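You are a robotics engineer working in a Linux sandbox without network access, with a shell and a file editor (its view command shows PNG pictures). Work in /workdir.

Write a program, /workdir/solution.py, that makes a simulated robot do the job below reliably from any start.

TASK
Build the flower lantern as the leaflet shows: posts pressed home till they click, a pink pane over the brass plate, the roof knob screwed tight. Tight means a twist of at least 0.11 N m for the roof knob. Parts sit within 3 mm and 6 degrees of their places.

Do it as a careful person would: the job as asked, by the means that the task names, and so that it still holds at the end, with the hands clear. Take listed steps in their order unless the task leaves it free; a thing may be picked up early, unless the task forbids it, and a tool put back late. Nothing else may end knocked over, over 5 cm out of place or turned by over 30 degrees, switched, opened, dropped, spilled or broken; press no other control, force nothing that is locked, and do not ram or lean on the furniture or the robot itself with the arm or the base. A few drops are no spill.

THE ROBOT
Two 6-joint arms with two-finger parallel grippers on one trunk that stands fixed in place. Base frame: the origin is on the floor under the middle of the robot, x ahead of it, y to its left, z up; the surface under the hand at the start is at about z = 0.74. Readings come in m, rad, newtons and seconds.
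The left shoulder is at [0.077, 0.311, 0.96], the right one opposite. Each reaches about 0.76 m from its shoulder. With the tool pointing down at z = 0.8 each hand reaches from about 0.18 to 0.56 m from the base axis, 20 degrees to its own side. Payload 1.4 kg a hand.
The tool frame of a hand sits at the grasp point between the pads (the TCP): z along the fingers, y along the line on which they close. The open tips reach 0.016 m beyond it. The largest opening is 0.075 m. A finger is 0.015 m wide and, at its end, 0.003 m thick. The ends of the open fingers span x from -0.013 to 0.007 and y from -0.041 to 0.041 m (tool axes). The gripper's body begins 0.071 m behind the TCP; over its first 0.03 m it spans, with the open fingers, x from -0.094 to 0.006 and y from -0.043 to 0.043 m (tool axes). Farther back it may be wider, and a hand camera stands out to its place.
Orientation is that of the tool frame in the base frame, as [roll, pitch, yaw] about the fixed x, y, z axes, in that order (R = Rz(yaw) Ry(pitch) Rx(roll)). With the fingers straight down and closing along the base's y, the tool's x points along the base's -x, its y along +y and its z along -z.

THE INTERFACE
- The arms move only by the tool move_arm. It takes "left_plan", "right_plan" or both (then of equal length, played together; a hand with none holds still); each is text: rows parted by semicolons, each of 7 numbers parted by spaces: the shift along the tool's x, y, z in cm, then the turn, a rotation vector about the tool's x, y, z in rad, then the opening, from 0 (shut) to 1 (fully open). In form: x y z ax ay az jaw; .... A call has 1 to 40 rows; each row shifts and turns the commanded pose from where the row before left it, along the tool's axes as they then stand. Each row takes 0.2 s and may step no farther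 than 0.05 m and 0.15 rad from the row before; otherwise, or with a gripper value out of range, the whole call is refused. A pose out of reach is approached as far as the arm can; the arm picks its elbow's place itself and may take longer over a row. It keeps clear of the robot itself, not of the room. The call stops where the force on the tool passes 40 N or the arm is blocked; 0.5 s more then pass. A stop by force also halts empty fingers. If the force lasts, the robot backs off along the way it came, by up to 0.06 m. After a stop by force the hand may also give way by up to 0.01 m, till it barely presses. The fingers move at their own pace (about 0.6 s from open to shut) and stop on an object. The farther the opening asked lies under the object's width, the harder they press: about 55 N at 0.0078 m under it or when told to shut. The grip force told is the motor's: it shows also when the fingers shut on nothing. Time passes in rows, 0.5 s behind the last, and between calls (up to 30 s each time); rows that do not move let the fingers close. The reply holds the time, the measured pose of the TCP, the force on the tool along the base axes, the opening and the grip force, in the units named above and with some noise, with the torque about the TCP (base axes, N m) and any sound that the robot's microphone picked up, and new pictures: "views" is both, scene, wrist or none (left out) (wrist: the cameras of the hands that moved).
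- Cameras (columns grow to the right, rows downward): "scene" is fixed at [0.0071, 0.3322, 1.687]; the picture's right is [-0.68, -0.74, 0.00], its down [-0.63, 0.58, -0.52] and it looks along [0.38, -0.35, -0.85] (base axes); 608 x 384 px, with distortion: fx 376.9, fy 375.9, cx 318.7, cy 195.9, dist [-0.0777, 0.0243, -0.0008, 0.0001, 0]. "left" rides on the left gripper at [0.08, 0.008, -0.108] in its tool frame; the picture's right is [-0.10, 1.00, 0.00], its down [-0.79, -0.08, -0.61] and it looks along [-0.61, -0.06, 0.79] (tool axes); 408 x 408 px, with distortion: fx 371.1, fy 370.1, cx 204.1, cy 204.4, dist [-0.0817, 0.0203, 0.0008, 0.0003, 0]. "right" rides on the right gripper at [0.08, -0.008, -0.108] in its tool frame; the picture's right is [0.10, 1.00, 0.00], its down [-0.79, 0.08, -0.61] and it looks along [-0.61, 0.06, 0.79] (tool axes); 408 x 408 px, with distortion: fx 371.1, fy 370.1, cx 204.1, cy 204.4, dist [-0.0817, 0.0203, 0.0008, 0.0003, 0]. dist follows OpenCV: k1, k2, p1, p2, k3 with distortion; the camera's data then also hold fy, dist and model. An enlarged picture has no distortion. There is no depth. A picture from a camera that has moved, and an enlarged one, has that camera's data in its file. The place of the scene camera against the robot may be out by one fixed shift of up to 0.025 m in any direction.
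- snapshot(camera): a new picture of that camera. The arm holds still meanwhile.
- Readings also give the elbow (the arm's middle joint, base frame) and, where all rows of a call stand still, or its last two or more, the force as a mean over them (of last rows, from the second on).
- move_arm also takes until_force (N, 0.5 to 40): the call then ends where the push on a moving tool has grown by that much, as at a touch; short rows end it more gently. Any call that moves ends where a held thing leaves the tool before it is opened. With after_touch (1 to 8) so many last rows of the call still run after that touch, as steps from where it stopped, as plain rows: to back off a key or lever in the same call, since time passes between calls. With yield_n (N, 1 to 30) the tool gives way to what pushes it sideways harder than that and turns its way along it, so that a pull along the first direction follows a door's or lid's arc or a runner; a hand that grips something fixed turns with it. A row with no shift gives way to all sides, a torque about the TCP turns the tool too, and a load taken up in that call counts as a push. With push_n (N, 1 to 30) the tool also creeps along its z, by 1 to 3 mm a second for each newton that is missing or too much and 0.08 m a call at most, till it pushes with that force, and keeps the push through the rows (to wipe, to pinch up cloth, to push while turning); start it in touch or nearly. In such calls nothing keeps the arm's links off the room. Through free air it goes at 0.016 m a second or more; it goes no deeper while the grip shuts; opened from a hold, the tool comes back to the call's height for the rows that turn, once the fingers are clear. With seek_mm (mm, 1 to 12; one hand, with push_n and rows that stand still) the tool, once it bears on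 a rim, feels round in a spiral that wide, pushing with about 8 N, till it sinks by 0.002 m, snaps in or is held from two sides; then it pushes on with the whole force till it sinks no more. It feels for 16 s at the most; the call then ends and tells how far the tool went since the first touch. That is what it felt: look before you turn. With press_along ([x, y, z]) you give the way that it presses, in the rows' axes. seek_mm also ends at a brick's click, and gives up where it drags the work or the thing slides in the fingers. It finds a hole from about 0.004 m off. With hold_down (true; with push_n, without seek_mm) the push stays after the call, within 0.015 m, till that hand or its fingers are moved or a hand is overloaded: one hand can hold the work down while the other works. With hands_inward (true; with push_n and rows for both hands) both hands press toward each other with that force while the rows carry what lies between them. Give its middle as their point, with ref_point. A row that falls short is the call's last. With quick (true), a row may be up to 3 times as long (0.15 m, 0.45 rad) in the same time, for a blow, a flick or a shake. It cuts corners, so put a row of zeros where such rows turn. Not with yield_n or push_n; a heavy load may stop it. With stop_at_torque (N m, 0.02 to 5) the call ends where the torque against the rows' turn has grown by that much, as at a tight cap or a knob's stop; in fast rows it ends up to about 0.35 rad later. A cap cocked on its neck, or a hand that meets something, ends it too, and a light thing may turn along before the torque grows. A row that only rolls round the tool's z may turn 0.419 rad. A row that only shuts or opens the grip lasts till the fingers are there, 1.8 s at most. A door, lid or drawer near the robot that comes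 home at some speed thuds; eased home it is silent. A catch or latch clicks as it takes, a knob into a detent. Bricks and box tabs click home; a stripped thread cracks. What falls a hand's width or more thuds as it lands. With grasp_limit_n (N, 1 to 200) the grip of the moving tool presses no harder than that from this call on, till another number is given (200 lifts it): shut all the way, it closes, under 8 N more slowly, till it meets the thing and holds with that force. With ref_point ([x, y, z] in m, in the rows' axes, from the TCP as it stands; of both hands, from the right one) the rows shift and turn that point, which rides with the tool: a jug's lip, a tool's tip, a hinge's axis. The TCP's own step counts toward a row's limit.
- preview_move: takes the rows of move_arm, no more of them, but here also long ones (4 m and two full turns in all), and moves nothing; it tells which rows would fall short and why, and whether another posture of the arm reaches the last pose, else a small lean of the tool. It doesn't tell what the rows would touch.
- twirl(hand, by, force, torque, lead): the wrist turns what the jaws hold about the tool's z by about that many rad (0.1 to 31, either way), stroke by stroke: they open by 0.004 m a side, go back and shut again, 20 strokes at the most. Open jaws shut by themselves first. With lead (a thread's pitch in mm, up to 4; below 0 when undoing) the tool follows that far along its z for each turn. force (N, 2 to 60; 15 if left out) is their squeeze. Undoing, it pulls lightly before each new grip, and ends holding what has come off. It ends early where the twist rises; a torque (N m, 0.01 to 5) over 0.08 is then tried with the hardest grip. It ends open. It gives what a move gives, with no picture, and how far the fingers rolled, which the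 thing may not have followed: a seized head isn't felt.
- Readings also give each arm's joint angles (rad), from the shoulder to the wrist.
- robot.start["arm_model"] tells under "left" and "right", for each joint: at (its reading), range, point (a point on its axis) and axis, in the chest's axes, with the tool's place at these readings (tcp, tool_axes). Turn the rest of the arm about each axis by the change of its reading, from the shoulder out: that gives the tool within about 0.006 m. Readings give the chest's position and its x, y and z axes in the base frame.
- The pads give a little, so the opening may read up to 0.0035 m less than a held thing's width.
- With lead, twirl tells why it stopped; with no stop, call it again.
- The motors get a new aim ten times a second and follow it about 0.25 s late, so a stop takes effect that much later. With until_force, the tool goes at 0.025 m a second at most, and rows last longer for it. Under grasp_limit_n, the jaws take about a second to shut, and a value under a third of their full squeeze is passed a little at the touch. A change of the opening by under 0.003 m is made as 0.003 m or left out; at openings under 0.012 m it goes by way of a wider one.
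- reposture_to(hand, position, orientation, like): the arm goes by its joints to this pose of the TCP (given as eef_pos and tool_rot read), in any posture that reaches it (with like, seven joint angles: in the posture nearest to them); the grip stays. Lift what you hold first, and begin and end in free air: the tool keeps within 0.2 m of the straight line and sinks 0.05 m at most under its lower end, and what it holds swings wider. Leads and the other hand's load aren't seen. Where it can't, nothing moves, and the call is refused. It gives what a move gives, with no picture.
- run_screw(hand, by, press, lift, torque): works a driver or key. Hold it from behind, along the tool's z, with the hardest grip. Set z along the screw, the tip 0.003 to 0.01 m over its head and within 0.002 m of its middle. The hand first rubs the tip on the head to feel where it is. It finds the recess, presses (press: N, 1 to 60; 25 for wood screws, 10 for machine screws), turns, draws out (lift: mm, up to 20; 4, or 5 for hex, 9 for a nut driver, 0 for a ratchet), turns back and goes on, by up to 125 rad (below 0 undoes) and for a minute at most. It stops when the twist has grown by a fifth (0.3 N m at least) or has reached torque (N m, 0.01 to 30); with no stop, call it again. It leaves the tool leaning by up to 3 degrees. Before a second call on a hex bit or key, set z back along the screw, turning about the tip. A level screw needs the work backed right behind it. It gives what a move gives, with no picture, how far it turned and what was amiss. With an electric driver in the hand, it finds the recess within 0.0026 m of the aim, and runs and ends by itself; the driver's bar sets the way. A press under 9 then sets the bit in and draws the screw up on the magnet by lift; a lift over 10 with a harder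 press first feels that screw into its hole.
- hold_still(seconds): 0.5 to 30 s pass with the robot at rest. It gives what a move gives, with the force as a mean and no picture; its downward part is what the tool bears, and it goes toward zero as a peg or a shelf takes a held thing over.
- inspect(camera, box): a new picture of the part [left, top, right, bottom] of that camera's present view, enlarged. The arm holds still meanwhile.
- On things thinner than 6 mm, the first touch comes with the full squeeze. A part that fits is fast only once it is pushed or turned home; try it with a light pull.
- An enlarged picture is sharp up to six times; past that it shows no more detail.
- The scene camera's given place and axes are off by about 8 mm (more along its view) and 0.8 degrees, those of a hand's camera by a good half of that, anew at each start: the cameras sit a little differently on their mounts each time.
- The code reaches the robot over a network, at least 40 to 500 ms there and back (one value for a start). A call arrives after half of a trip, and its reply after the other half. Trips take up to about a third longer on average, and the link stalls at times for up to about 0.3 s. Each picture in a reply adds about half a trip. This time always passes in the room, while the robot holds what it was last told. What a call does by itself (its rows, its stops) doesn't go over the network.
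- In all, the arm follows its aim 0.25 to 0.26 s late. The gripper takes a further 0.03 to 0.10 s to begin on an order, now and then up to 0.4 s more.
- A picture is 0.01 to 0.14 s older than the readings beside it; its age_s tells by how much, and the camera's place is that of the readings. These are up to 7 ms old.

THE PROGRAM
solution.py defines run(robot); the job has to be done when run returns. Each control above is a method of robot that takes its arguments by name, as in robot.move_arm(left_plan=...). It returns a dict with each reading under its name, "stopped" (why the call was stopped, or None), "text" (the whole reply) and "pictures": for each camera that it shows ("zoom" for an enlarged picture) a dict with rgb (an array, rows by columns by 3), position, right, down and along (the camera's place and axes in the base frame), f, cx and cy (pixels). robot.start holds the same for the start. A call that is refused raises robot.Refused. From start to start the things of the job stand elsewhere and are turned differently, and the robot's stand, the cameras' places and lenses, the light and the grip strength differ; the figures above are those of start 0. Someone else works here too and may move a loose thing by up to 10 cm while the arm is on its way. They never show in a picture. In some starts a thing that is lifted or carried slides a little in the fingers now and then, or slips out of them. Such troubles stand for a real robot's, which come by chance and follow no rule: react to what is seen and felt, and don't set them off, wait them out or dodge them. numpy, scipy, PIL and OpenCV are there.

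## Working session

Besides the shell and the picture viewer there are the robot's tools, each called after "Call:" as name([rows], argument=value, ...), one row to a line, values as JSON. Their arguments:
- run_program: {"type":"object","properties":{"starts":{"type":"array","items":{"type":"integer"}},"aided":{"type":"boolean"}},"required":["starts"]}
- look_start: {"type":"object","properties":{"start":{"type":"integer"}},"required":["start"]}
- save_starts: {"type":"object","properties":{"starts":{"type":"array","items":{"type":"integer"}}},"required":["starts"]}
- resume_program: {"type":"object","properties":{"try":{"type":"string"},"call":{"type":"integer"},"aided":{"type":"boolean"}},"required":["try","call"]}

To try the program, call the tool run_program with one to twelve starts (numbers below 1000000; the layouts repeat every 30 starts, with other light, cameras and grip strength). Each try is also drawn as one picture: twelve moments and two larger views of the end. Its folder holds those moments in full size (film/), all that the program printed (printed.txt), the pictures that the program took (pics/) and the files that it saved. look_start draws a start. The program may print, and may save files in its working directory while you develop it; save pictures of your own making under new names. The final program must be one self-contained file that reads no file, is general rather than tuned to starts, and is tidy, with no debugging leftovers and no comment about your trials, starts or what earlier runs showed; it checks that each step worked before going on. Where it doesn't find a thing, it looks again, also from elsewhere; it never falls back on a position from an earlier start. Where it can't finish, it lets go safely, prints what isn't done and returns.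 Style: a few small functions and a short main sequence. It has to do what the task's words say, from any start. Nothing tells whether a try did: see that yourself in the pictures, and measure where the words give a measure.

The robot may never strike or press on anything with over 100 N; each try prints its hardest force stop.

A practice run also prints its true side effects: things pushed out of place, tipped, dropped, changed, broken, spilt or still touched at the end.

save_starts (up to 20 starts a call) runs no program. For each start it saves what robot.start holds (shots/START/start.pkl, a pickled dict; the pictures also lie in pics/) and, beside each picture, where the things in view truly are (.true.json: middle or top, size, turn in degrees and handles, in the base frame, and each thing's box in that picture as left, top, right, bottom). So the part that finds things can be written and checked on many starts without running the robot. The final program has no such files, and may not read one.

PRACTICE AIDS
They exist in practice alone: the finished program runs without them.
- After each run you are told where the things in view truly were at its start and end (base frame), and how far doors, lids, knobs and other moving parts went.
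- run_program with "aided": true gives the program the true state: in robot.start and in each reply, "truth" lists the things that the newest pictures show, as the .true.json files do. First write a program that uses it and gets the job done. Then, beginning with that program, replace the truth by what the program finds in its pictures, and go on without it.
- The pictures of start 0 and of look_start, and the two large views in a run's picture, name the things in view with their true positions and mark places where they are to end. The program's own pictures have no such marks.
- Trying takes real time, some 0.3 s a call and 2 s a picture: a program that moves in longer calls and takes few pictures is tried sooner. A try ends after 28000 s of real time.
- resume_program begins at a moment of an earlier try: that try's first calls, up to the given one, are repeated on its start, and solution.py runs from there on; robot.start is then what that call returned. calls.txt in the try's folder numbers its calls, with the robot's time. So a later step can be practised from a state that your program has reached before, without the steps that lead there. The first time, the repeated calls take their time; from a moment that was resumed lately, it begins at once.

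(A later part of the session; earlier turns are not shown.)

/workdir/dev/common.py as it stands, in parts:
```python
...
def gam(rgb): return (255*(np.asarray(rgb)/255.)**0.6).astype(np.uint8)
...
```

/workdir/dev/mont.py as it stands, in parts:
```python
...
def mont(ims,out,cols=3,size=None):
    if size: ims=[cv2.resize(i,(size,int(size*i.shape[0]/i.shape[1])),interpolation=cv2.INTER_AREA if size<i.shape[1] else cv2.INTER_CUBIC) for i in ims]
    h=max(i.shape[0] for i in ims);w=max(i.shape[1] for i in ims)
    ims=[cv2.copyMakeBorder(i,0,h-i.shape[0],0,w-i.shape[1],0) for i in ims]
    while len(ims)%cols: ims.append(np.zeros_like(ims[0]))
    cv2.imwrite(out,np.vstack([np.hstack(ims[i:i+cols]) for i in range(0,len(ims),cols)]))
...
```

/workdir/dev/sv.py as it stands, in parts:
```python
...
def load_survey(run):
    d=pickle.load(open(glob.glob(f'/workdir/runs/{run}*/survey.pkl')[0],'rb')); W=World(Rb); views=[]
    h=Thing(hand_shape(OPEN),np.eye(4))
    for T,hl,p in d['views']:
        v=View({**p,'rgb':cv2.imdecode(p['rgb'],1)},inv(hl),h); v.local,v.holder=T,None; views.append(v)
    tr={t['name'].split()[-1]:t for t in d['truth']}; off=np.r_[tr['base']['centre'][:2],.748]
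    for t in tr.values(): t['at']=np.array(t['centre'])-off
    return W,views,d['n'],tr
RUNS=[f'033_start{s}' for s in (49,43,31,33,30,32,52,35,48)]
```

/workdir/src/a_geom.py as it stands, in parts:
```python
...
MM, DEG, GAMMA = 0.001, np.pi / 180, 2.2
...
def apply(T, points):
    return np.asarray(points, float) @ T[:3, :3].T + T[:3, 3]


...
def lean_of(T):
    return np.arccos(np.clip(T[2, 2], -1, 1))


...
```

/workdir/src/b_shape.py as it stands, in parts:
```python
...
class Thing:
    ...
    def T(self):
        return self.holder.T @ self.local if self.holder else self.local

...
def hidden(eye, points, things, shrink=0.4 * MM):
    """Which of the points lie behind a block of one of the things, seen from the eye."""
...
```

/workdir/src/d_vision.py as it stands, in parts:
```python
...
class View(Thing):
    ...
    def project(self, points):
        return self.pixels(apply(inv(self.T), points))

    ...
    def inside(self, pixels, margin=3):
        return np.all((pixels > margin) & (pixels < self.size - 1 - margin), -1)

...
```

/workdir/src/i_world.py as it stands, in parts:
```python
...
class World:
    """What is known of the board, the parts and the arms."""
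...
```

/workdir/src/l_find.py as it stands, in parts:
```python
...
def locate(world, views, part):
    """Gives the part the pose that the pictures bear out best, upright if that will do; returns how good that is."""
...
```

```bash
cd /workdir; cat src/m_handle.py; cat dev/dbg.py
```

```text
# ---------------------------------------------------------------- handling

LEAD, SNUG, TIGHT = 1 * MM / (2 * np.pi), 0.14, 0.21


def pick(world, arm, part, grasp, rise):
    """Looks at the part from close by, takes it and lifts it."""
    arm.jaw = min(part.width + GAP, OPEN)
    for _ in range(3):
        travel(world, arm, approach(world, arm, part.T @ grasp, arm.jaw, part, part.T))
        before = part.T
        guesses = [(moved(part.local, [x * MM, y * MM, 0]), part.doubt([3, 3, 0.5], 1.5, 3), 12, 0)
                   for x, y in ((0, 0), (0, 3), (0, -3), (4, 0), (-4, 0))]
        if world.settle([world.look(arm).view], part, guesses) < 0.35:
            raise Lost(f"the {part.name} is not where it was")
        if span(before, part.T) < 6 * MM:
            break
    arm.go(moved(part.T @ grasp, 2 * MM * EZ), stride=0.012)
    arm.steer(part.T @ grasp, within=0.7 * MM)
    arm.grip(0)
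    if abs(arm.opening - part.width + 1.5 * MM) > 3.5 * MM:
        raise Lost(f"the {part.name} was not caught")
    world.look(arm, {part: part.doubt([2, 2, 0.5], 1.5, 2)})
    part.hand_to(arm)
    arm.held = part
    arm.go(moved(arm.T, rise * EZ), stride=0.015)


def in_hand(arm, down, ahead, pitch):
    """The covariance of the held part's pose, if it may have slid down or ahead, or pitched between the pads."""
    pads = inv(arm.held.T) @ pose(apply(arm.T, 8 * MM * EZ), turn(heading(arm.T) * EZ))
    R, p = pads[:3, :3], pads[:3, 3]
    J = np.block([[R, np.cross(p, R.T).T], [np.zeros((3, 3)), R]]) * spread([ahead, 0.3, down], [0.3, pitch, 0.3])
    return J @ J.T


def follow_hold(world, arm, view):
    """Corrects the held part's pose if the picture shows that it has shifted between the fingers."""
    slips = (0.2, 0.2, 4, 0), (3, 0.5, 16, 0.08), (3, 4, 16, 0.1), (8, 10, 40, 0.12)
    world.settle([view], arm.held, [(arm.held.local, in_hand(arm, down, down / 4, pitch), radius, handicap)
                                    for down, pitch, radius, handicap in slips])


def shiftable(world, seat):
    """How far the lantern, and the part that the seat is on, may have shifted since the last look."""
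    free = {part: part.doubt([0.5, 0.5, 0.1], 0.05, 0.5) for part in seat.chain()[1:2]}
    return free | {world.base: world.base.doubt([1, 1, 0.01], 0.01, 1)}


def watch(world, arm, seat, close=True):
    """Measures the held part against the lantern."""
    part, view = arm.held, arm.view()
    follow_hold(world, arm, view)
    free = shiftable(world, seat) | {part: in_hand(arm, 0.3, 0.05, 0.3)}
    return world.look(arm, free, part if close else None, radius=8, view=view)


def offset(part, seat):
    """How far the part's foot is beside its place, at the worst, and how high above it."""
    off = apply(part.T, part.foot) - apply(part.nearest_turn(seat.T), part.foot)
    return np.abs(off[:, :2] @ seat.T[:2, :2]).max(), off[:, 2].mean()


def over(arm, seat, height):
    """The hand's pose that holds its part at that height over the seat."""
    return moved(arm.held.nearest_turn(seat.T), height * EZ) @ inv(arm.held.local)


def align(world, arm, seat, height):
    part = arm.held
    for slack in np.linspace(0.6, 1.0, 4) * MM:
        arm.steer(over(arm, seat, height), apply(part.local, part.foot))
        watch(world, arm, seat)
        beside, above = offset(part, seat)
        if beside < slack and above > height - 1.5 * MM:
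            return


def push_down(arm, force, seconds, **options):
    way = arm.reading_for(moved(arm.T, -0.02 * EZ))[:3, 3] - arm.reading[:3, 3]
    arm.send(arm.still(round(seconds / 0.2)), push_n=force, press_along=list(unit(way) @ arm.reading[:3, :3]), **options)


def pressing(arm):
    return arm.force[2] > 4.5


def enter(world, arm, seat, way_in=2.5 * MM):
    """Gets the part's foot into the mouth of its seat."""
    part = arm.held
    for _ in range(8):
        align(world, arm, seat, seat.depth + 2.5 * MM)
        push_down(arm, 5, 1)
        watch(world, arm, seat, close=False)
        above = offset(part, seat)[1] - seat.depth
        if above < -way_in or part.clicked:
            return
        if pressing(arm):
            sight = apply(part.T, part.foot).mean(0) - (arm.T @ arm.mount)[:3, 3]
            part.local = inv(arm.T) @ moved(part.T, -(above + 0.5 * MM) / sight[2] * sight)
        ease(arm)
        arm.go(moved(arm.T, 3 * MM * EZ))
    raise Trouble(f"the {part.name} did not go into its place")


def sink(world, arm, seat):
    """Lowers the part in its guides till it stands."""
    part = arm.held
    for force in (5, 5, 5, 5, 8, 8):
        height = offset(part, seat)[1]
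        if height > 15 * MM:
            arm.steer(over(arm, seat, max(height - 30 * MM, 8 * MM)), within=0.8 * MM)
            watch(world, arm, seat, close=False)
        elif part.clicked or height < 4 * MM and pressing(arm):
            return
        else:
            push_down(arm, force, 0.8 + max(height, 0) / 0.008)


def ease(arm):
    """Takes the pressure off."""
    for _ in range(4):
        if arm.force[2] > 3.5:
            arm.go(moved(arm.T, (arm.force[2] - 1) / 3000 * EZ))


def draw_back(world, arm, part):
    back = approach(world, arm, arm.T, arm.jaw, part, part.T)
    arm.go(moved(arm.T, -0.04 * arm.T[:3, 2]) if back is None else back, stride=0.012)


def let_go(arm):
    ease(arm)
    part, arm.held = arm.held, None
    part.hand_to(None)
    arm.grip(part.width + GAP)


def release(world, arm, seat):
    """Lets go, draws back and sees how the part stands."""
    part = arm.held
    let_go(arm)
    draw_back(world, arm, part)
    view = world.look(arm, shiftable(world, seat), radius=8).view
    part.hand_to(seat.holder)
    beside = inv(seat.T) @ part.T
    level = seat.local @ upright(*beside[:2, 3], 0, yaw_of(beside)) if lean_of(seat.T) < 10 * DEG else part.local
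    guesses = [(level, part.doubt([2, 2, 0.1], 0.1, 2), 12, 0), (part.local, part.doubt(3, 3, 3), 12, 0.12)]
    if world.settle([view], part, guesses) < 0.35:
        raise Lost(f"the {part.name} is not where it was put")


def press_home(world, post, seat):
    """Takes the post anew with the wrist straight above it, and pushes harder and harder till it clicks."""
    for _ in range(3):
        if post.clicked:
            return
        arm, grasp, _, _ = next_move(world, post, seat, 0, holds([[42], [56], [72]], [15, 10, 20]))
        pick(world, arm, post, grasp, 0)
        start = arm.T
        for force in range(8, 33, 4):
            if not post.clicked and math.dist(arm.T[:2, 3], start[:2, 3]) < 4 * MM:
                push_down(arm, force, 1)
        release(world, arm, seat)
    if not post.clicked:
        raise Trouble("a post did not click")


def carry(world, part, seat, rise=0.02, last_holds=None):
    """Brings the part to just above its seat, putting it down on the way if need be; returns the arm that holds it."""
    for _ in range(5):
        arm, grasp, target, goal = next_move(world, part, seat, rise, last_holds or part.holds)
        pick(world, arm, part, grasp, rise)
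        travel(world, arm, moved(goal, (target.depth + 8 * MM) * EZ) @ inv(part.local))
        watch(world, arm, target, close=False)
        if target is seat:
            return arm
        set_down(world, arm, target)
        rise = 0.02
    raise Trouble(f"the {part.name} could not be brought to its place")


def set_down(world, arm, seat):
    if seat.depth:
        enter(world, arm, seat)
    else:
        arm.steer(over(arm, seat, 3 * MM), within=1.5 * MM)
    sink(world, arm, seat)
    release(world, arm, seat)


def roll(arm, knob, angle, step, **options):
    """Turns the hand about the knob's axis, following its thread; tells whether that was stopped."""
    axis, before = pose(knob.T[:3, 3]), swing_of(arm, arm.T)
    goals = [axis @ upright(0, 0, LEAD * a, a) @ inv(axis) @ arm.T
             for a in np.linspace(0, angle, 2 + int(abs(angle) / step))[1:]]
    stopped = arm.go(*goals, **options)
    if arm.jaw == 0:
        knob.local = moved(knob.local, LEAD * (swing_of(arm, arm.T) - before) * EZ)
    return bool(stopped)


def regrip(world, arm, knob, seat):
    """Opens, turns back, looks at the knob on its stud and takes it anew; returns the gap under it."""
    arm.grip(knob.width + GAP)
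    roll(arm, knob, seat.swing - swing_of(arm, arm.T), 10 * DEG)
    free = shiftable(world, seat) | {world.roof: world.roof.doubt([0.5, 0.5, 0.1], 0.05, 2)}
    if world.look(arm, free | {knob: knob.doubt([0.1, 0.1, 0.5], 0.01, 0)}).share(knob) < 0.35:
        draw_back(world, arm, knob)
        raise Lost("the knob is not on its stud")
    return knob.local[2, 3] - seat.local[2, 3]


def screw_on(world, seat):
    """Stands the knob on its stud and turns it, stroke by stroke, till it is down and a fresh grip finds it tight."""
    knob, grasp = world.knob, holds([[12]], [0])[0]
    arm = carry(world, knob, seat, last_holds=[grasp])
    enter(world, arm, seat, 1.2 * MM)
    arm.held, down = None, False
    knob.holder, knob.local = seat.holder, moved(seat.local, offset(knob, seat)[1] * EZ)
    for _ in range(24):
        if down:
            arm.go(moved(arm.T, -1.5 * MM * EZ))
            stopped = roll(arm, knob, -30 * DEG, 1.5 * DEG, stop_at_torque=TIGHT)
        else:
            stopped = roll(arm, knob, -seat.swing - swing_of(arm, arm.T), 10 * DEG, stop_at_torque=SNUG)
        gap = regrip(world, arm, knob, seat)
        if down and stopped:
            return draw_back(world, arm, knob)
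        down = gap < 1.2 * MM and (down or stopped)
        arm.steer(upright(*knob.T[:3, 3], bearing(arm, knob.T) + seat.swing) @ grasp, within=0.6 * MM)
        arm.grip(0)
    arm.grip(knob.width + GAP)
    draw_back(world, arm, knob)
    raise Trouble("the knob did not come tight")


def in_place(part, seat):
    miss = inv(part.nearest_turn(seat.T)) @ part.T
    within = 3.5 * MM if seat.holder else 10 * MM
    return np.linalg.norm(miss[:3, 3]) < within and np.linalg.norm(turn_vector(miss)) < 5 * DEG


def put_in(world, part, seat, rise=0.02):
    for _ in range(5):
        if in_place(part, seat):
            return
        try:
            set_down(world, carry(world, part, seat, rise), seat)
        except Lost as trouble:
            print(trouble)
            find_again(world, part)
    raise Trouble(f"the {part.name} is not in its place")


def set_aside(world, part, near, suits):
    """Stands the part on a free place that suits, if an arm can get at it."""
    for place in [place for place in free_places(world, part, near, 0.015) if suits(place)][:9:2]:
        with suppress(NoWay):
            return put_in(world, part, Seat(upright(*place)))


def lay_knob_ready(world, site):
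    """Stands the knob where the lantern will neither be in its way nor hide it."""
    def suits(place):
        return abs(place[1] - site.T[1, 3]) > 0.15 and place[0] < -0.04

    if not (suits(world.knob.T[:2, 3]) and lean_of(world.knob.T) < 20 * DEG):
        set_aside(world, world.knob, site.T[:2, 3] - [0, 0.2], suits)


def make_room(world, site):
    for part in (world.roof, world.frame):
        if not vacant(world, site.T[:2, 3], 0.078, world.things(part)):
            set_aside(world, part, part.T[:2, 3], lambda place: np.abs(place - site.T[:2, 3]).max() > 0.17)
    lay_knob_ready(world, site)


def build(world):
    base = world.base
    put_in(world, world.cup, Seat(upright(0, 0, DECK), base, 6))
    put_in(world, world.candle, Seat(upright(0, 0, 4 * MM), world.cup, 16))
    site = choose_site(world)
    make_room(world, site)
    put_in(world, base, site, rise=0.012)
    lay_knob_ready(world, site)
    for post, (x, y) in zip(world.posts, [(1, -1), (1, 1), (-1, -1), (-1, 1)]):
        seat = Seat(upright(x * PITCH, y * PITCH, 14 * MM), base, 10)
        put_in(world, post, seat, rise=0.025)
        press_home(world, post, seat)
    for pane, (x, y) in zip(world.panes, [(1, 0), (0, 1), (-1, 0), (0, -1)]):
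        put_in(world, pane, Seat(upright(x * PITCH, y * PITCH, DECK, x * np.pi / 2), base, 98), rise=0.03)
    lay_knob_ready(world, site)
    put_in(world, world.frame, Seat(upright(0, 0, 124 * MM), base, 8))
    put_in(world, world.roof, Seat(upright(0, 0, 4 * MM), world.frame, 7))
    screw_on(world, Seat(upright(0, 0, 61.6 * MM), world.roof, 8.4, swing=95 * DEG))


import pickle, sys, time, os, traceback
np.set_printoptions(precision=1, suppress=True, linewidth=200)
_log = open('log.txt', 'w', buffering=1)
_G = dict(n=0, W=None, robot=None, pics=True)
def log(*a): print(*a, file=_log)
def f1(v): return ','.join(f'{x:.1f}' for x in np.ravel(v))
def sd(T): return f1(step_of(T) / spread(1, 1))
def truths(r):
    c = r['truth']; return c['things'] if isinstance(c, dict) else c
class Recorder:
    def __init__(self, robot):
        self.r, self.Refused, self.start, self.f, self.n = robot, robot.Refused, robot.start, open('rec.pkl', 'wb'), 0
        self.put('start', {}, robot.start); _G['robot'] = self; self.last = robot.start
    def put(self, name, kw, reply):
        d = dict(reply); d['pictures'] = {c: {**p, 'rgb': cv2.imencode('.png', np.ascontiguousarray(p['rgb']), [16, 1])[1]} for c, p in (reply.get('pictures') or {}).items()}
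        pickle.dump((name, kw, d), self.f); self.f.flush()
    def __getattr__(self, name):
        def call(**kw):
            reply = getattr(self.r, name)(**kw); self.put(name, kw, reply); self.n += 1; self.last = reply if 'time_s' in reply else self.last
            if reply.get('pictures'): self.lastpic = reply
            extra = [l for l in reply['text'].split('\n') if not l.startswith(('stops so far', 'time_s', 'left_', 'right_', 'chest', 'left joints', 'right joints', 'truth')) and name not in ('snapshot', 'inspect')]
            if extra or reply['stopped']: log(f'    c{self.n}', name, {k: v for k, v in kw.items() if 'plan' not in k and k != 'press_along'}, ' | '.join(extra)[:600 if name == 'twirl' else 200])
            return reply
        return call
def overlay(fit, view):
    im = (255 * (view.rgb[..., ::-1] / 255.) ** 0.7).astype(np.uint8).copy()
    for e in fit.edges:
        if e.view is not view: continue
        s = e.thing.shape
        a, b = (view.project(apply(e.thing.T, s.middle[e.index] + t * s.half[e.index])) for t in (-.5, .5))
        for p, q, m in zip(a, b, e.miss):
            c = (0, 255, 0) if abs(m) < 1 else (0, 0, 255) if np.isfinite(m) else (255, 128, 0)
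            cv2.line(im, tuple((p * 16).astype(int)), tuple((q * 16).astype(int)), c, 1, cv2.LINE_AA, 4)
    return im
def dump_state(W):
    allt = [W.board] + W.posts + W.panes + W.loose + W.arms
    ix = lambda t: None if t is None else allt.index(t)
    return dict(parts=[(None if p.local is None else p.local.copy(), ix(p.holder), (p.name, getattr(p, 'clicked', 0))) for p in allt], stand=W.stand.local,
                arms=[dict(state=a.calibration.state.copy(), P=a.calibration.P.copy(), mount=a.mount, jaw=a.jaw, held=ix(a.held), located=a.located, angles=a.angles, reading=a.reading, opening=a.opening) for a in W.arms])
def load_state(W, st):
    allt = [W.board] + W.posts + W.panes + W.loose + W.arms
    for p, (local, h, name) in zip(allt, st['parts']): p.local, p.holder, p.clicked = local, None if h is None else allt[h], name[1] is True
    for a, d in zip(W.arms, st['arms']):
        a.calibration.state, a.calibration.P = d['state'], d['P']; a.held = None if d['held'] is None else allt[d['held']]
        for k in ('mount', 'jaw', 'located', 'angles', 'reading', 'opening'): setattr(a, k, d[k])
        a.shape = hand_shape(a.opening); a.errors = a.calibration.errors(a.angles, a.calibration.state)
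_states = open('states.pkl', 'wb')
def checkpoint(W, tag):
    pickle.dump((_G['robot'].n, tag, dump_state(W)), _states); _states.flush()
def read_states(run):
    out = []
    with open(f'/workdir/runs/{run}/states.pkl', 'rb') as f:
        while True:
            try: out.append(pickle.load(f))
            except EOFError: return out
def resumed(robot, run, call):
    with open(f'/workdir/runs/{run}/rec.pkl', 'rb') as f: st = pickle.load(f)[2]
    st['pictures'] = {c: {**p, 'rgb': cv2.imdecode(p['rgb'], 1)} for c, p in st['pictures'].items()}
    now, robot.start = robot.start, st; robot.n = call
    robot.f.seek(0); robot.f.truncate()
    with open(f'/workdir/runs/{run}/rec.pkl', 'rb') as f:
        for i in range(call + 1):
            r = pickle.load(f)
            if 'left_opening' in r[2]: now = robot.last = r[2]
            pickle.dump(r if i == 0 else (r[0], r[1], {**r[2], 'pictures': {}}), robot.f)
    W = World(robot); load_state(W, [s for n, t, s in read_states(run) if n == call][-1])
    for a in W.arms: a.read(now)
    if W.base.holder is None: W.base.local = upright(*W.base.T[:2, 3], 0, yaw_of(W.base.T))
    return W
_look = World.look
def look(self, arm, *a, **k):
    _G['W'] = self; checkpoint(self, 'look'); c = _G['robot'].n; fit = _look(self, arm, *a, **k); _G['n'] += 1
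    who = sys._getframe(1).f_code.co_name
    views = list(dict.fromkeys([fit.view] + [e.view for e in fit.edges]))
    if _G['pics']:
        for i, v in enumerate(views): cv2.imwrite(f'n{c:04d}{"abcde"[i]}.jpg', overlay(fit, v))
    sup = lambda *t: '%d/%d' % fit.support(*t)
    log(f'  n{c:04d}', who, arm.side[0], 'board', sup(self.board), '' if fit.anchored else 'ADRIFT', sd(inv(fit.expected[0]) @ arm.local),
        *[f'| {p.name} {sup(p)} {sd(inv(e) @ p.local)}' for p, e in list(zip(fit.nodes, fit.expected))[1:]])
    return fit
World.look = look
_settle = World.settle
def settle(self, views, part, guesses):
    a = part.T; s = _settle(self, views, part, guesses)
    if not isinstance(part.holder, Arm): log('  settled', part.name, f'{s:.2f}', sd(inv(a) @ part.T))
    return s
World.settle = settle
def traced(name, after=None, before=None):
    fn = globals()[name]
    def wrapper(*a, **k):
        if before: before(*a, **k)
        out = fn(*a, **k)
        if after: after(out, *a, **k)
        return out
    globals()[name] = wrapper
def seat_err(part, seat): return sd(inv(part.nearest_turn(seat.T)) @ part.T)
def tilt_of(T): return np.arctan2(-T[2, 0], -T[2, 2]) / DEG
def aided_survey(W, robot):
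    found = {t['name']: t for t in truths(robot.start)}
    for arm in W.arms:
        for x, y, z, tilt in [(.26, .09, .235, -6), (.26, .29, .235, -6), (.42, .29, .21, 5), (.42, .09, .21, 10)]:
            T = hand_pose([arm.shoulder[0] - .06 + x, arm.sign * y, z], 0, tilt * DEG)
            for more in range(5):
                if within_reach(W, arm, T): break
                T = T @ pose(R=turn(-5 * DEG * EY))
            travel(W, arm, T)
            r = robot.snapshot(camera=arm.side); found.update({t['name']: t for t in truths(r)})
            fit = W.look(arm, view=View(r['pictures'][arm.side], arm.mount, arm))
    ps = [t['centre'] for t in found.values() if t['name'] == 'lantern post'][0]
    off = -W.arms[0].calibration.robot_on_board[:3, 3]; off = np.array([ps[0] - .06, round(off[1] / .05) * .05, .748])
    for t in found.values():
        for part in W.loose[1:]:
            if t['name'].split()[-1] == part.name:
                c = np.array(t['centre']) - off
                part.local = at_rest(part.shape, upright(c[0], c[1], 0, t['yaw'] * DEG)); log(part.name, sd(part.T), t['tilt'])
def find_again(W, part):
    log('  FIND', part.name)
    for arm in W.arms:
        if arm.held: arm.held.hand_to(None); arm.held = None; arm.grip(OPEN)
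    arm = min(W.arms, key=lambda a: math.dist(a.T[:3, 3], part.T[:3, 3]))
    T = hand_pose([arm.shoulder[0] + .24, part.T[1, 3], .235], 0, 0)
    travel(W, arm, T); r = W.arms[0].robot.snapshot(camera='scene')
    off = -W.arms[0].calibration.robot_on_board[:3, 3]; off = np.array([round((off[0] - .443) / .05) * .05 + .443, round(off[1] / .05) * .05, .748])
    t = min([t for t in truths(r) if t['name'].split()[-1] == part.name], key=lambda t: math.dist(np.array(t['centre']) - off, part.T[:3, 3]))
    log('  truth', t); c = np.array(t['centre']) - off
    part.holder, part.local = None, at_rest(part.shape, upright(c[0], c[1], 0, t['yaw'] * DEG))
```

```bash
cd /workdir; cat dev/tr.py dev/x7.py dev/x13.py dev/sv.py dev/t29.py dev/build.py dev/common.py
```

```text
traced('next_move', lambda o, W, p, g, *a: log('  chose', o[0].side, '' if o[2] is g else 'REST', 'tilt', f1(tilt_of(o[1])), f1(o[1][:3, 3] / MM), 'headings', f1([heading(p.T @ o[1]) / DEG, heading(o[3] @ o[1]) / DEG])))
traced('put_in', lambda o, W, p, s, *a, **k: log('  FINAL', p.name, seat_err(p, s)), lambda W, p, *a, **k: (checkpoint(W, p.name), log('==', p.name, 'c', _G['robot'].n, 't', _G['robot'].last['time_s'])))
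traced('align', lambda o, W, arm, s, h: log('  aligned', seat_err(arm.held, s), f1(arm.force)))
def _pd(o, arm, force, s, **k):
    if arm.held and _G.get('seat'): log('  pushed', force, seat_err(arm.held, _G['seat']), f1(arm.force))
traced('push_down', _pd)
traced('carry', None, lambda W, p, seat, *a, **k: _G.update(seat=seat))
traced('set_down', None, lambda W, arm, seat, *a, **k: _G.update(seat=seat))
traced('enter', lambda o, W, arm, s: log('  entered', seat_err(arm.held, s), f1(arm.force)))
traced('sink', lambda o, W, arm, s: log('  sunk', seat_err(arm.held, s), f1(arm.force)))
traced('pick', lambda o, W, arm, p, g, r: log('  picked', arm.opening, sd(inv(g) @ inv(p.local))))
traced('press_home', None, lambda W, p, seat: (_G.update(seat=seat), checkpoint(W, 'press')))
def _fh(W, arm, view): _G['fh'] = arm.held.local
def _fh2(o, W, arm, view):
    d = step_of(inv(_G['fh']) @ arm.held.local) / spread(1, 1)
    if np.abs(d).max() > .6: log('  SHIFTED', f1(d))
traced('follow_hold', _fh2, _fh)
RESUME = None
def run(robot):
    robot = Recorder(robot)
    if RESUME: W = resumed(robot, *RESUME)
    else: W = World(robot); W.find_board(); aided_survey(W, robot)
    try:
        build(W); checkpoint(W, 'end'); log('END', robot.n)
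    except Exception as e: log(traceback.format_exc())
def run(robot):
    robot = Recorder(robot); _G['pics'] = False
    W = World(robot); W.find_board(); views = look_round(W, LOOKOUTS); n = len(views); views += []
    pics = [r for r in read_rec() if r[0] == 'snapshot'][-len(views):]
    pickle.dump(dict(n=n, rob=W.arms[0].calibration.robot_on_board, views=[(v.T, v.hand[0].local, list(r[2]['pictures'].values())[0]) for v, r in zip(views, pics)],
                     truth=[t for r in read_rec() if r[2].get('truth') for t in truths(r[2])]), open('survey.pkl', 'wb'))
def read_rec():
    out = []
    with open('rec.pkl', 'rb') as f:
        while True:
            try: out.append(pickle.load(f))
            except EOFError: return out
from common import *
ST=unpack(records('016')[0][2])
class Rb: start=ST
def load_survey(run):
    d=pickle.load(open(glob.glob(f'/workdir/runs/{run}*/survey.pkl')[0],'rb')); W=World(Rb); views=[]
    h=Thing(hand_shape(OPEN),np.eye(4))
    for T,hl,p in d['views']:
        v=View({**p,'rgb':cv2.imdecode(p['rgb'],1)},inv(hl),h); v.local,v.holder=T,None; views.append(v)
    tr={t['name'].split()[-1]:t for t in d['truth']}; off=np.r_[tr['base']['centre'][:2],.748]
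    for t in tr.values(): t['at']=np.array(t['centre'])-off
    return W,views,d['n'],tr
RUNS=[f'033_start{s}' for s in (49,43,31,33,30,32,52,35,48)]
from sv import *
import common
_s=World.settle
def settle(self,views,part,g):
    s=_s(self,views,part,g); err=np.linalg.norm(apply(part.T,[0,0,part.shape.middle[:,2].max()/2])[:2]-at[:2])/MM
    out.append(f'{sc.pop(0):.2f}+{s:.2f}'+(f'*{err:.0f}/{lean_of(part.T)/DEG:.0f}' if err<25 else '')); return s
World.settle=settle
_l=common.likely_poses
def lp(*a):
    r=_l(*a); sc.extend(s for s,T in r); out.append('|'); return r
common.likely_poses=lp
for run in RUNS[int(sys.argv[1])::2]:
    W,views,n,tr=load_survey(run); views=views[:int(sys.argv[2])]; t0=time.time()
    for part in (W.roof,W.frame,W.candle,W.cup,W.knob):
        at=tr[part.name]['at']; out=[]; sc=[]; s=locate(W,views,part)
        print(run[-2:],part.name[:4],tr[part.name]['tilt'],f'{s:.2f}',' '.join(out).replace('0.','.'),flush=True)
    print('time',round(time.time()-t0))
#!/usr/bin/env python3
"""build.py [extra files | python lines...]: src/*.py (+extras) -> solution.py"""
import sys,glob,ast
s=''.join(open(f).read() for f in sorted(glob.glob('/workdir/src/*.py')))+''.join(open('/workdir/dev/'+a).read() if a.endswith('.py') else a+'\n' for a in sys.argv[1:])
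ast.parse(s); open('/workdir/solution.py','w').write(s)
import sys,pickle,glob,json,time
sys.path.insert(0,'/workdir/dev')
for f in sorted(glob.glob('/workdir/src/*.py')): exec(compile(open(f).read(),f,'exec'))
from mont import mont
np.set_printoptions(precision=2,suppress=True,linewidth=200)
def campose(p):
    u,_,v=np.linalg.svd(np.c_[p['right'],p['down'],p['along']]); return pose(p['position'],u@v)
def load(run): return {n:(p,a) for n,p,a in pickle.load(open(f'/workdir/runs/{run}/log.pkl','rb'))}
def rectify(v,x0,x1,y0,y1,z=0,res=1.0):
    X,Y=np.meshgrid(np.arange(x1,x0,-res),np.arange(y1,y0,-res),indexing='ij')
    px=v.project(np.dstack([X,Y,np.full_like(X,z)])*MM)
    return (v.colours(px)*v.inside(px)[...,None]).astype(np.uint8)[...,::-1]
def gam(rgb): return (255*(np.asarray(rgb)/255.)**0.6).astype(np.uint8)
def draw(fit,view,k=2,things=None):
    im=cv2.resize(gam(view.rgb)[...,::-1],None,fx=k,fy=k,interpolation=cv2.INTER_CUBIC).copy()
    for e in fit.edges:
        if e.view is not view: continue
        s=e.thing.shape
        a,b=(view.project(apply(e.thing.T,s.middle[e.index]+t*s.half[e.index])) for t in(-.5,.5))
        for p,q,m in zip(a,b,e.miss):
            c=(0,255,0) if abs(m)<1 else (0,0,255) if np.isfinite(m) else (255,128,0)
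            cv2.line(im,tuple((((p+.5)*k-.5)*16).astype(int)),tuple((((q+.5)*k-.5)*16).astype(int)),c,1,cv2.LINE_AA,4)
    return im
def records(run):
    out=[]
    with open(glob.glob(f'/workdir/runs/{run}*/rec.pkl')[0],'rb') as f:
        while True:
            try: out.append(pickle.load(f))
            except Exception: return out
def unpack(d):
    d=dict(d); d['pictures']={c:{**p,'rgb':cv2.imdecode(p['rgb'],1)} for c,p in d['pictures'].items()}; return d
class Diverged(BaseException): pass
class Replay:
    class Refused(Exception): pass
    def __init__(self,run): self.rec=records(run); self.start=unpack(self.rec[0][2]); self.n=0
    def __getattr__(self,name):
        def call(**kw):
            self.n+=1
            if self.n>=len(self.rec) or self.rec[self.n][0]!=name: raise Diverged(self.n,name)
            return unpack(self.rec[self.n][2])
        return call
import os
_src=open('/workdir/dev/dbg.py').read()
for _a,_b in (('def f1','def truths'),('def overlay','_states = open'),('def read_states','def resumed'),('def seat_err','def aided_survey')): exec(_src[_src.index(_a):_src.index(_b)])
def offline(run, call=None):
    """World at a checkpoint of a run; the robot replays the calls that follow."""
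    run=os.path.basename(glob.glob(f'/workdir/runs/{run}*')[0])
    R=Replay(run); n,tag,st=[s for s in read_states(run) if call is None or s[0]<=call][-1]
    W=World(R); load_state(W,st); R.n=n
    for a in W.arms: a.read([r[2] for r in R.rec[:n+1] if 'left_opening' in r[2]][-1])
    return W,R
```

```bash
cd /workdir; cat dev/fake.py dev/t18.py dev/all.sh dev/ed.py dev/lg dev/mont.py; ls runs/034_start70 | head -30; du -sh runs; df -h /workdir | tail -1
```

```text
"""Kinematic stand-in: exact arm, no pictures. For testing the planning on the layouts."""
import common
from common import *
from lay import layout
ST=unpack(records('016')[0][2])
class Fake:
    class Refused(Exception): pass
    def __init__(self):
        self.start=ST; self.n=0; self.s=dict(ST); self.s['stopped']=None; self.C={s:Chain(ST,s) for s in('left','right')}; self.short=0; self.rows=0; self.W=None
        self.T={s:pose(ST[s+'_eef_pos'],Rotation.from_euler('xyz',ST[s+'_tool_rot']).as_matrix()) for s in self.C}; self.last=self.s
    def move_arm(self,**kw):
        self.n+=1; s='left' if 'left_plan' in kw else 'right'; T=self.T[s]
        for r in kw[s+'_plan'].split(';'):
            r=np.array([float(x) for x in r.split()]); T=T@nudge(r[:6]*[.01,.01,.01,1,1,1]); self.rows+=1
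            assert np.linalg.norm(r[:3])<5 and np.linalg.norm(r[3:6])<.15 and 0<=r[6]<=1,r
        if 'push_n' in kw:
            arm=self.W.arms[s=='right']; T=moved(T,-min(offset(arm.held,self.seat)[1]-(.0062 if self.seat.swing else 0),.012)*EZ)
        q,e=self.C[s].solve(T); self.short=max(self.short,e); self.T[s]=T; d=self.s=dict(self.s)
        op=r[6]*OPEN
        if op==0: op=self.width-.001
        d[s+'_wrist_force']=[0,0,6*('push_n' in kw)]
        d.update({s+'_eef_pos':T[:3,3],s+'_tool_rot':Rotation.from_matrix(T[:3,:3]).as_euler('xyz'),s+'_joint angles':np.insert(q,2,0),s+'_opening':op,'text':'','heard':'snap' if 'push_n' in kw else None,'stopped':'torque' if 'stop_at_torque' in kw and W_gap(self.W) else None}); return d
def W_gap(W): return W.knob.local[2,3]<.0622
class NoFit:
    anchored=True; view=None
    def share(self,*a): return 1
    def support(self,*a): return 100,100
def fake_world(s):
    L=layout(s); ps=[t['centre'] for t in L if 'post' in t['name']]; pn=[t['centre'] for t in L if 'pane' in t['name']]
    bx=ps[0][0]-.06; by=min(p[1] for p in ps)-.15 if len(ps)==4 else max(p[1] for p in pn)+.152
    R=Fake(); W=World(R); R.W=W; off=np.array([bx,by,.748])
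    for a in W.arms: a.calibration.board=pose(-off); a.read(R.s); a.located=True; a.go_by_readings(a.home)
    default=dict(cup=(-.1,.1),candle=(-.1,-.1),knob=(-.16,0))
    for p in W.loose[1:]:
        ts=[t for t in L if t['name'].split()[-1]==p.name]
        c,yaw=(np.array(ts[0]['centre'])-off,ts[0]['yaw']) if ts else (None,0)
        if c is None:
            c=[q for q in ((-.1,.1),(-.1,-.1),(-.16,0),(-.17,.1),(-.1,0)) if vacant(W,q,.035)][0]
        p.local=at_rest(p.shape,upright(c[0],c[1],0,yaw*DEG))
    def look(arm,parts=None,*a,**k):
        return NoFit()
    W.look=look; W.settle=lambda views,part,guesses: (setattr(part,'local',guesses[0][0]),1)[1]
    for a in W.arms: a.view=lambda: None
    return W,R
_pick=common.pick
def pick(world,arm,part,*a,**k): arm.robot.width=part.width; return _pick(world,arm,part,*a,**k)
common.pick=pick
_watch=common.watch
def watch(world,arm,seat,*a,**k): arm.robot.seat=seat; return _watch(world,arm,seat,*a,**k)
common.watch=watch
from fake import *
import traceback
_nm=common.next_move
def nm(W,p,seat,*a):
    o=_nm(W,p,seat,*a); print(f' {p.name[:4]}:{o[0].side[0]}{tilt_of(o[3]@o[1]):.0f}'+('' if o[2] is seat else '*'),end='',flush=True); return o
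common.next_move=nm
for s in map(int,sys.argv[1:]):
    W,R=fake_world(s); t=time.time(); print(s,end='')
    if s==10: W.knob.local=W.knob.local@pose([0,0,.028],turn(np.pi*EX))
    if s==19: W.candle.local=W.candle.local@pose([0,0,.018],turn(np.pi/2*EY))@pose([0,0,-.025])
    try: build(W)
    except Trouble as e: print(' !!',e,end='')
    print(' |',f1(W.base.T[:2,3]/MM),R.n,R.rows,f'{R.short:.3f} {time.time()-t:.0f}s',flush=True)
export OMP_NUM_THREADS=1; (timeout 575 python3 $1 $(seq 0 2 28) > /tmp/a.txt 2>&1 &  timeout 575 python3 $1 $(seq 1 2 29) > /tmp/b.txt 2>&1; wait); cat /tmp/a.txt /tmp/b.txt | sed 's/post://g; s/pane://g'
import os
def _p(f): return next(p for p in ('/workdir/'+f,'/workdir/src/'+f,'/workdir/dev/'+f) if os.path.exists(p))
def sub(f,a,b,n=1):
    f=_p(f); s=open(f).read(); assert a in s,(f,a); open(f,'w').write(s.replace(a,b))
def span_sub(f,a,b,new):
    f=_p(f); s=open(f).read(); i=s.index(a); j=s.index(b,i) if b else len(s); open(f,'w').write(s[:i]+new+s[j:])
#!/bin/bash
# lg RUN [from-pattern] [n lines]
f=$(ls -d /workdir/runs/$1*)/log.txt
sed -n "/${2:-.}/,\$p" $f | grep -v '^ *[~^]\|^  File\|^    [a-z][a-z_]*[( ]' | sed 's/-0\.0\b/0/g; s/\b0\.0\b/0/g; s/\b0\./\./g' | cut -c1-${4:-170} | head -${3:-80}
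#!/usr/bin/env python3
import sys,cv2,numpy as np,os
def mont(ims,out,cols=3,size=None):
    if size: ims=[cv2.resize(i,(size,int(size*i.shape[0]/i.shape[1])),interpolation=cv2.INTER_AREA if size<i.shape[1] else cv2.INTER_CUBIC) for i in ims]
    h=max(i.shape[0] for i in ims);w=max(i.shape[1] for i in ims)
    ims=[cv2.copyMakeBorder(i,0,h-i.shape[0],0,w-i.shape[1],0) for i in ims]
    while len(ims)%cols: ims.append(np.zeros_like(ims[0]))
    cv2.imwrite(out,np.vstack([np.hstack(ims[i:i+cols]) for i in range(0,len(ims),cols)]))
if __name__=='__main__':
    ims=[]
    for f in sys.argv[4:]:
        i=cv2.imread(f); cv2.putText(i,os.path.basename(f)[:-4],(3,12),0,0.45,(0,255,255),1); ims.append(i)
    mont(ims,'/workdir/v/'+sys.argv[1]+'.png',int(sys.argv[2]),int(sys.argv[3]))
calls.txt
film
film.png
log.txt
pics
printed.txt
rec.pkl
solution.py
states.pkl
survey.pkl
1.1G	runs
/dev/vda        252G  2.6G   79G   4% /
```

```bash
cd /workdir/dev; cat > t29.py <<'EOF'
from sv import *
import common
_s=World.settle
def settle(self,views,part,g):
    s=_s(self,views,part,g); err=np.linalg.norm(apply(part.T,[0,0,part.shape.middle[:,2].max()/2])[:2]-at[:2])/MM
    out.append((f'{sc.pop(0):.2f}+' if sc else '>')+f'{s:.2f}'+(f'*{err:.0f}/{lean_of(part.T)/DEG:.0f}' if err<25 else '')); return s
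World.settle=settle
_l=common.likely_poses
def lp(*a):
    r=_l(*a); sc.extend(s for s,T in r); out.append('|'); return r
common.likely_poses=lp
for run in RUNS[int(sys.argv[1])::2]:
    W,views,n,tr=load_survey(run); views=views[:int(sys.argv[2])]; t0=time.time()
    for part in (W.roof,W.frame,W.candle,W.cup,W.knob):
        at=tr[part.name]['at']; out=[]; sc=[]; s=locate(W,views,part)
        print(run[-2:],part.name[:4],tr[part.name]['tilt'],f'{s:.2f}',' '.join(out).replace('0.','.'),flush=True)
    print('time',round(time.time()-t0))
EOF
sed -i "s/^RUNS=.*/RUNS=['034_start70','034_start79']+[f'033_start{s}' for s in (49,43,31,33,30,32,52,35,48)]/" sv.py
export OMP_NUM_THREADS=1; (timeout 560 python3 t29.py 0 18 > /tmp/a.txt 2>&1 & timeout 560 python3 t29.py 1 18 > /tmp/b.txt 2>&1; wait); cat /tmp/a.txt /tmp/b.txt
```

```text
70 roof 0 1.18 | .45+.73*0/0 .23+.41 .19+.33 .19+.33
70 fram 0 1.59 | .67+.92*0/1 .34+.48*21/4 .32+.51*20/1 .27+.55
70 cand 0 1.48 | .62+.86*0/0 .28+.49 .26+.42 .23+.63
70 cup 0 1.58 | .75+.83*0/1 .32+.36 .30+.58 .29+.31 >.83*0/1
70 knob 180 1.05 | .38+.66*5/0 .24+.29 .23+.29 .21+.25 >.68*5/0
time 55
49 roof 0 0.91 | .41+.50*0/0 .27+.45 .22+.35 .21+.30
49 fram 0 1.42 | .55+.87*0/1 .28+.41*13/0 .27+.53*23/8 .24+.36
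49 cand 90 1.03 | .27+.52 .24+.37 .24+.35 .23+.45 | .42+.26 .40+.62*17/88 .40+.37 .39+.28
49 cup 0 1.56 | .82+.74*0/0 .35+.34 .35+.38 .32+.36 >.74*0/1
49 knob 0 1.17 | .42+.75*0/0 .28+.38 .26+.15 .22+.32 >.75*0/0
time 140
31 roof 0 1.01 | .41+.60*0/0 .26+.46 .22+.42 .21+.23
31 fram 0 1.52 | .65+.87*0/0 .30+.51 .29+.49 .25+.46
31 cand 0 1.55 | .65+.90*0/0 .23+.32 .23+.28 .22+.42
31 cup 17 1.25 | .47+.78*0/17 .40+.35 .38+.36 .30+.39*18/0 >.78*1/16
31 knob 0 1.40 | .43+.97*0/1 .34+.27 .30+.29 .27+.33 >.92*0/1
time 68
30 roof 0 1.24 | .42+.82*0/0 .28+.36 .19+.24 .18+.30
30 fram 5 1.31 | .56+.75*0/5 .28+.40 .25+.38 .22+.43
30 cand 0 1.56 | .63+.93*0/0 .31+.38 .22+.41 .20+.30
30 cup 0 1.49 | .76+.73*0/0 .33+.31 .30+.40 .28+.27 >.71*0/0
30 knob 0 1.47 | .51+.96*0/0 .25+.21 .23+.33 .20+.49 >.96*0/0
time 67
52 roof 0 1.20 | .42+.78*0/0 .26+.42 .21+.40 .19+.28*22/0
52 fram 0 1.50 | .59+.90*0/1 .29+.51 .26+.53*12/1 .24+.43
52 cand 0 1.53 | .60+.93*0/0 .38+.43 .27+.38 .22+.38
52 cup 15 1.67 | .74+.93*0/16 .38+.33 .33+.36 .33+.53 >.93*0/16
52 knob 0 1.43 | .54+.89*1/0 .27+.22 .27+.33 .25+.51 >.89*1/1
time 65
48 roof 0 1.11 | .44+.67*0/0 .26+.36 .26+.44 .21+.15
48 fram 0 1.50 | .61+.89*0/0 .34+.55*10/1 .26+.50 .25+.45
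48 cand 0 1.43 | .53+.90*0/0 .26+.43 .24+.29 .23+.54
48 cup 17 1.15 | .44+.72*0/15 .41+.41 .40+.69*1/16 .32+.34 >.71*1/16
48 knob 0 1.11 | .35+.76*0/0 .26+.27 .21+.29 .20+.49 >.79*0/0
time 66
79 roof 0 1.12 | .39+.73*0/0 .27+.47 .24+.44 .22+.51
79 fram 0 1.50 | .57+.93*0/0 .35+.46 .24+.52*22/8 .23+.45
79 cand 90 0.89 | .26+.55 .26+.36 .24+.53 .23+.59 | .47+.32 .46+.44 .44+.42 .43+.27
79 cup 0 1.65 | .82+.83*0/0 .38+.38 .36+.32 .30+.37 >.82*0/0
79 knob 0 1.35 | .48+.87*0/0 .35+.24 .26+.17 .20+.28 >.87*0/0
time 111
43 roof 9 1.07 | .34+.73*0/9 .32+.46 .20+.22 .18+.38
43 fram 0 1.52 | .60+.92*0/0 .28+.51 .26+.54 .25+.48
43 cand 0 1.40 | .54+.86*0/0 .34+.47 .24+.18 .21+.32
43 cup 12 1.47 | .68+.80*1/14 .37+.46 .30+.35 .27+.39 >.80*1/14
43 knob 0 1.42 | .49+.93*0/1 .28+.33 .26+.44 .26+.26 >.97*0/1
time 59
33 roof 0 1.20 | .42+.78*0/0 .28+.48 .21+.35 .19+.31
33 fram 0 1.45 | .55+.91*0/0 .31+.55 .25+.50 .24+.54
33 cand 17 1.19 | .33+.86*0/17 .27+.38 .23+.63 .23+.58
33 cup 0 1.53 | .70+.82*0/0 .44+.50 .26+.32 .26+.51 >.82*0/0
33 knob 0 0.97 | .40+.57*9/1 .24+.49*11/1 .21+.35 .20+.21 >.56*8/1
time 63
32 roof 0 1.18 | .43+.75*0/0 .29+.42 .21+.36 .20+.30
32 fram 0 1.47 | .53+.94*0/0 .26+.52 .25+.51 .24+.50
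32 cand 0 1.52 | .62+.90*0/0 .24+.41 .21+.40 .20+.40
32 cup 0 1.59 | .82+.77*0/0 .36+.38 .25+.25 .24+.22 >.77*0/0
32 knob 0 1.25 | .38+.87*1/1 .19+.31 .19+.40 .19+.40 >.87*1/1
time 65
35 roof 0 1.13 | .44+.68*0/0 .21+.38 .20+.35*10/1 .19+.36
35 fram 0 1.46 | .57+.89*0/0 .24+.40 .21+.47 .20+.34
35 cand 0 1.43 | .54+.89*0/0 .22+.28 .22+.24 .21+.48
35 cup 0 1.52 | .79+.73*0/1 .37+.26 .35+.47 .29+.48 >.72*0/1
35 knob 0 1.30 | .41+.89*1/1 .24+.41*17/1 .22+.48 .22+.32 >.89*1/1
time 65
```

```bash
cd /workdir/dev; cat t30.py; cat > t31.py <<'EOF'
from sv import *
ims=[]
for run,name in (('034_start79','candle'),('034_start70','knob'),('033_start33','knob')):
    W,views,n,tr=load_survey(run); at=tr[name]['at']; print(name,at/MM,tr[name]); row=[]
    for v in views[:18]:
        p=v.project(at[None])[0]
        if v.inside(p,15) and not hidden(v.T[:3,3],at[None],v.hand)[0]:
            im=cv2.getRectSubPix(gam(v.rgb)[...,::-1].copy(),(130,130),(float(p[0]),float(p[1]))); row.append(cv2.resize(im,(260,260),interpolation=cv2.INTER_CUBIC))
    ims+=(row+[np.zeros((260,260,3),np.uint8)]*5)[:5]
mont(ims,'/workdir/v/a.png',5)
EOF
python3 t31.py
```

```text
from sv import *
rows=[]
for run,name in [('33','knob'),('48','knob'),('49','knob'),('35','knob'),('32','knob'),('48','cup'),('49','candle')]:
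    W,views,n,tr=load_survey('033_start'+run); ims=[]; at=tr[name]['at']
    for v in views:
        p=v.project(at[None])[0]
        if v.inside(p,25) and not hidden(v.T[:3,3],at[None],v.hand+W.things())[0]:
            M=np.array([[2.0,0,70-2*p[0]],[0,2,70-2*p[1]]]); ims.append(cv2.warpAffine(v.rgb[...,::-1],M,(140,140),flags=cv2.INTER_CUBIC))
    ims=ims[:7]; rows.append(np.hstack(ims+[np.zeros((140,140,3))]*(7-len(ims))))
cv2.imwrite('/workdir/v/a.png',np.clip(np.vstack(rows),0,255).astype(np.uint8))
candle [ 20. 424.  10.] {'name': 'battery candle', 'centre': [0.513, 0.324, 0.758], 'size': [0.036, 0.036, 0.061], 'yaw': -179.0, 'tilt': 90, 'foot_top_z': [0.732, 0.783], 'at': array([0.02, 0.42, 0.01])}
knob [150. -88.   6.] {'name': 'roof knob', 'centre': [0.593, -0.188, 0.754], 'size': [0.028, 0.028, 0.028], 'yaw': 170.0, 'tilt': 180, 'foot_top_z': [0.74, 0.768], 'at': array([ 0.15, -0.09,  0.01])}
knob [-140. -195.   14.] {'name': 'roof knob', 'centre': [0.353, -0.245, 0.762], 'size': [0.028, 0.028, 0.028], 'yaw': 142.0, 'tilt': 0, 'foot_top_z': [0.748, 0.776], 'at': array([-0.14, -0.2 ,  0.01])}
```

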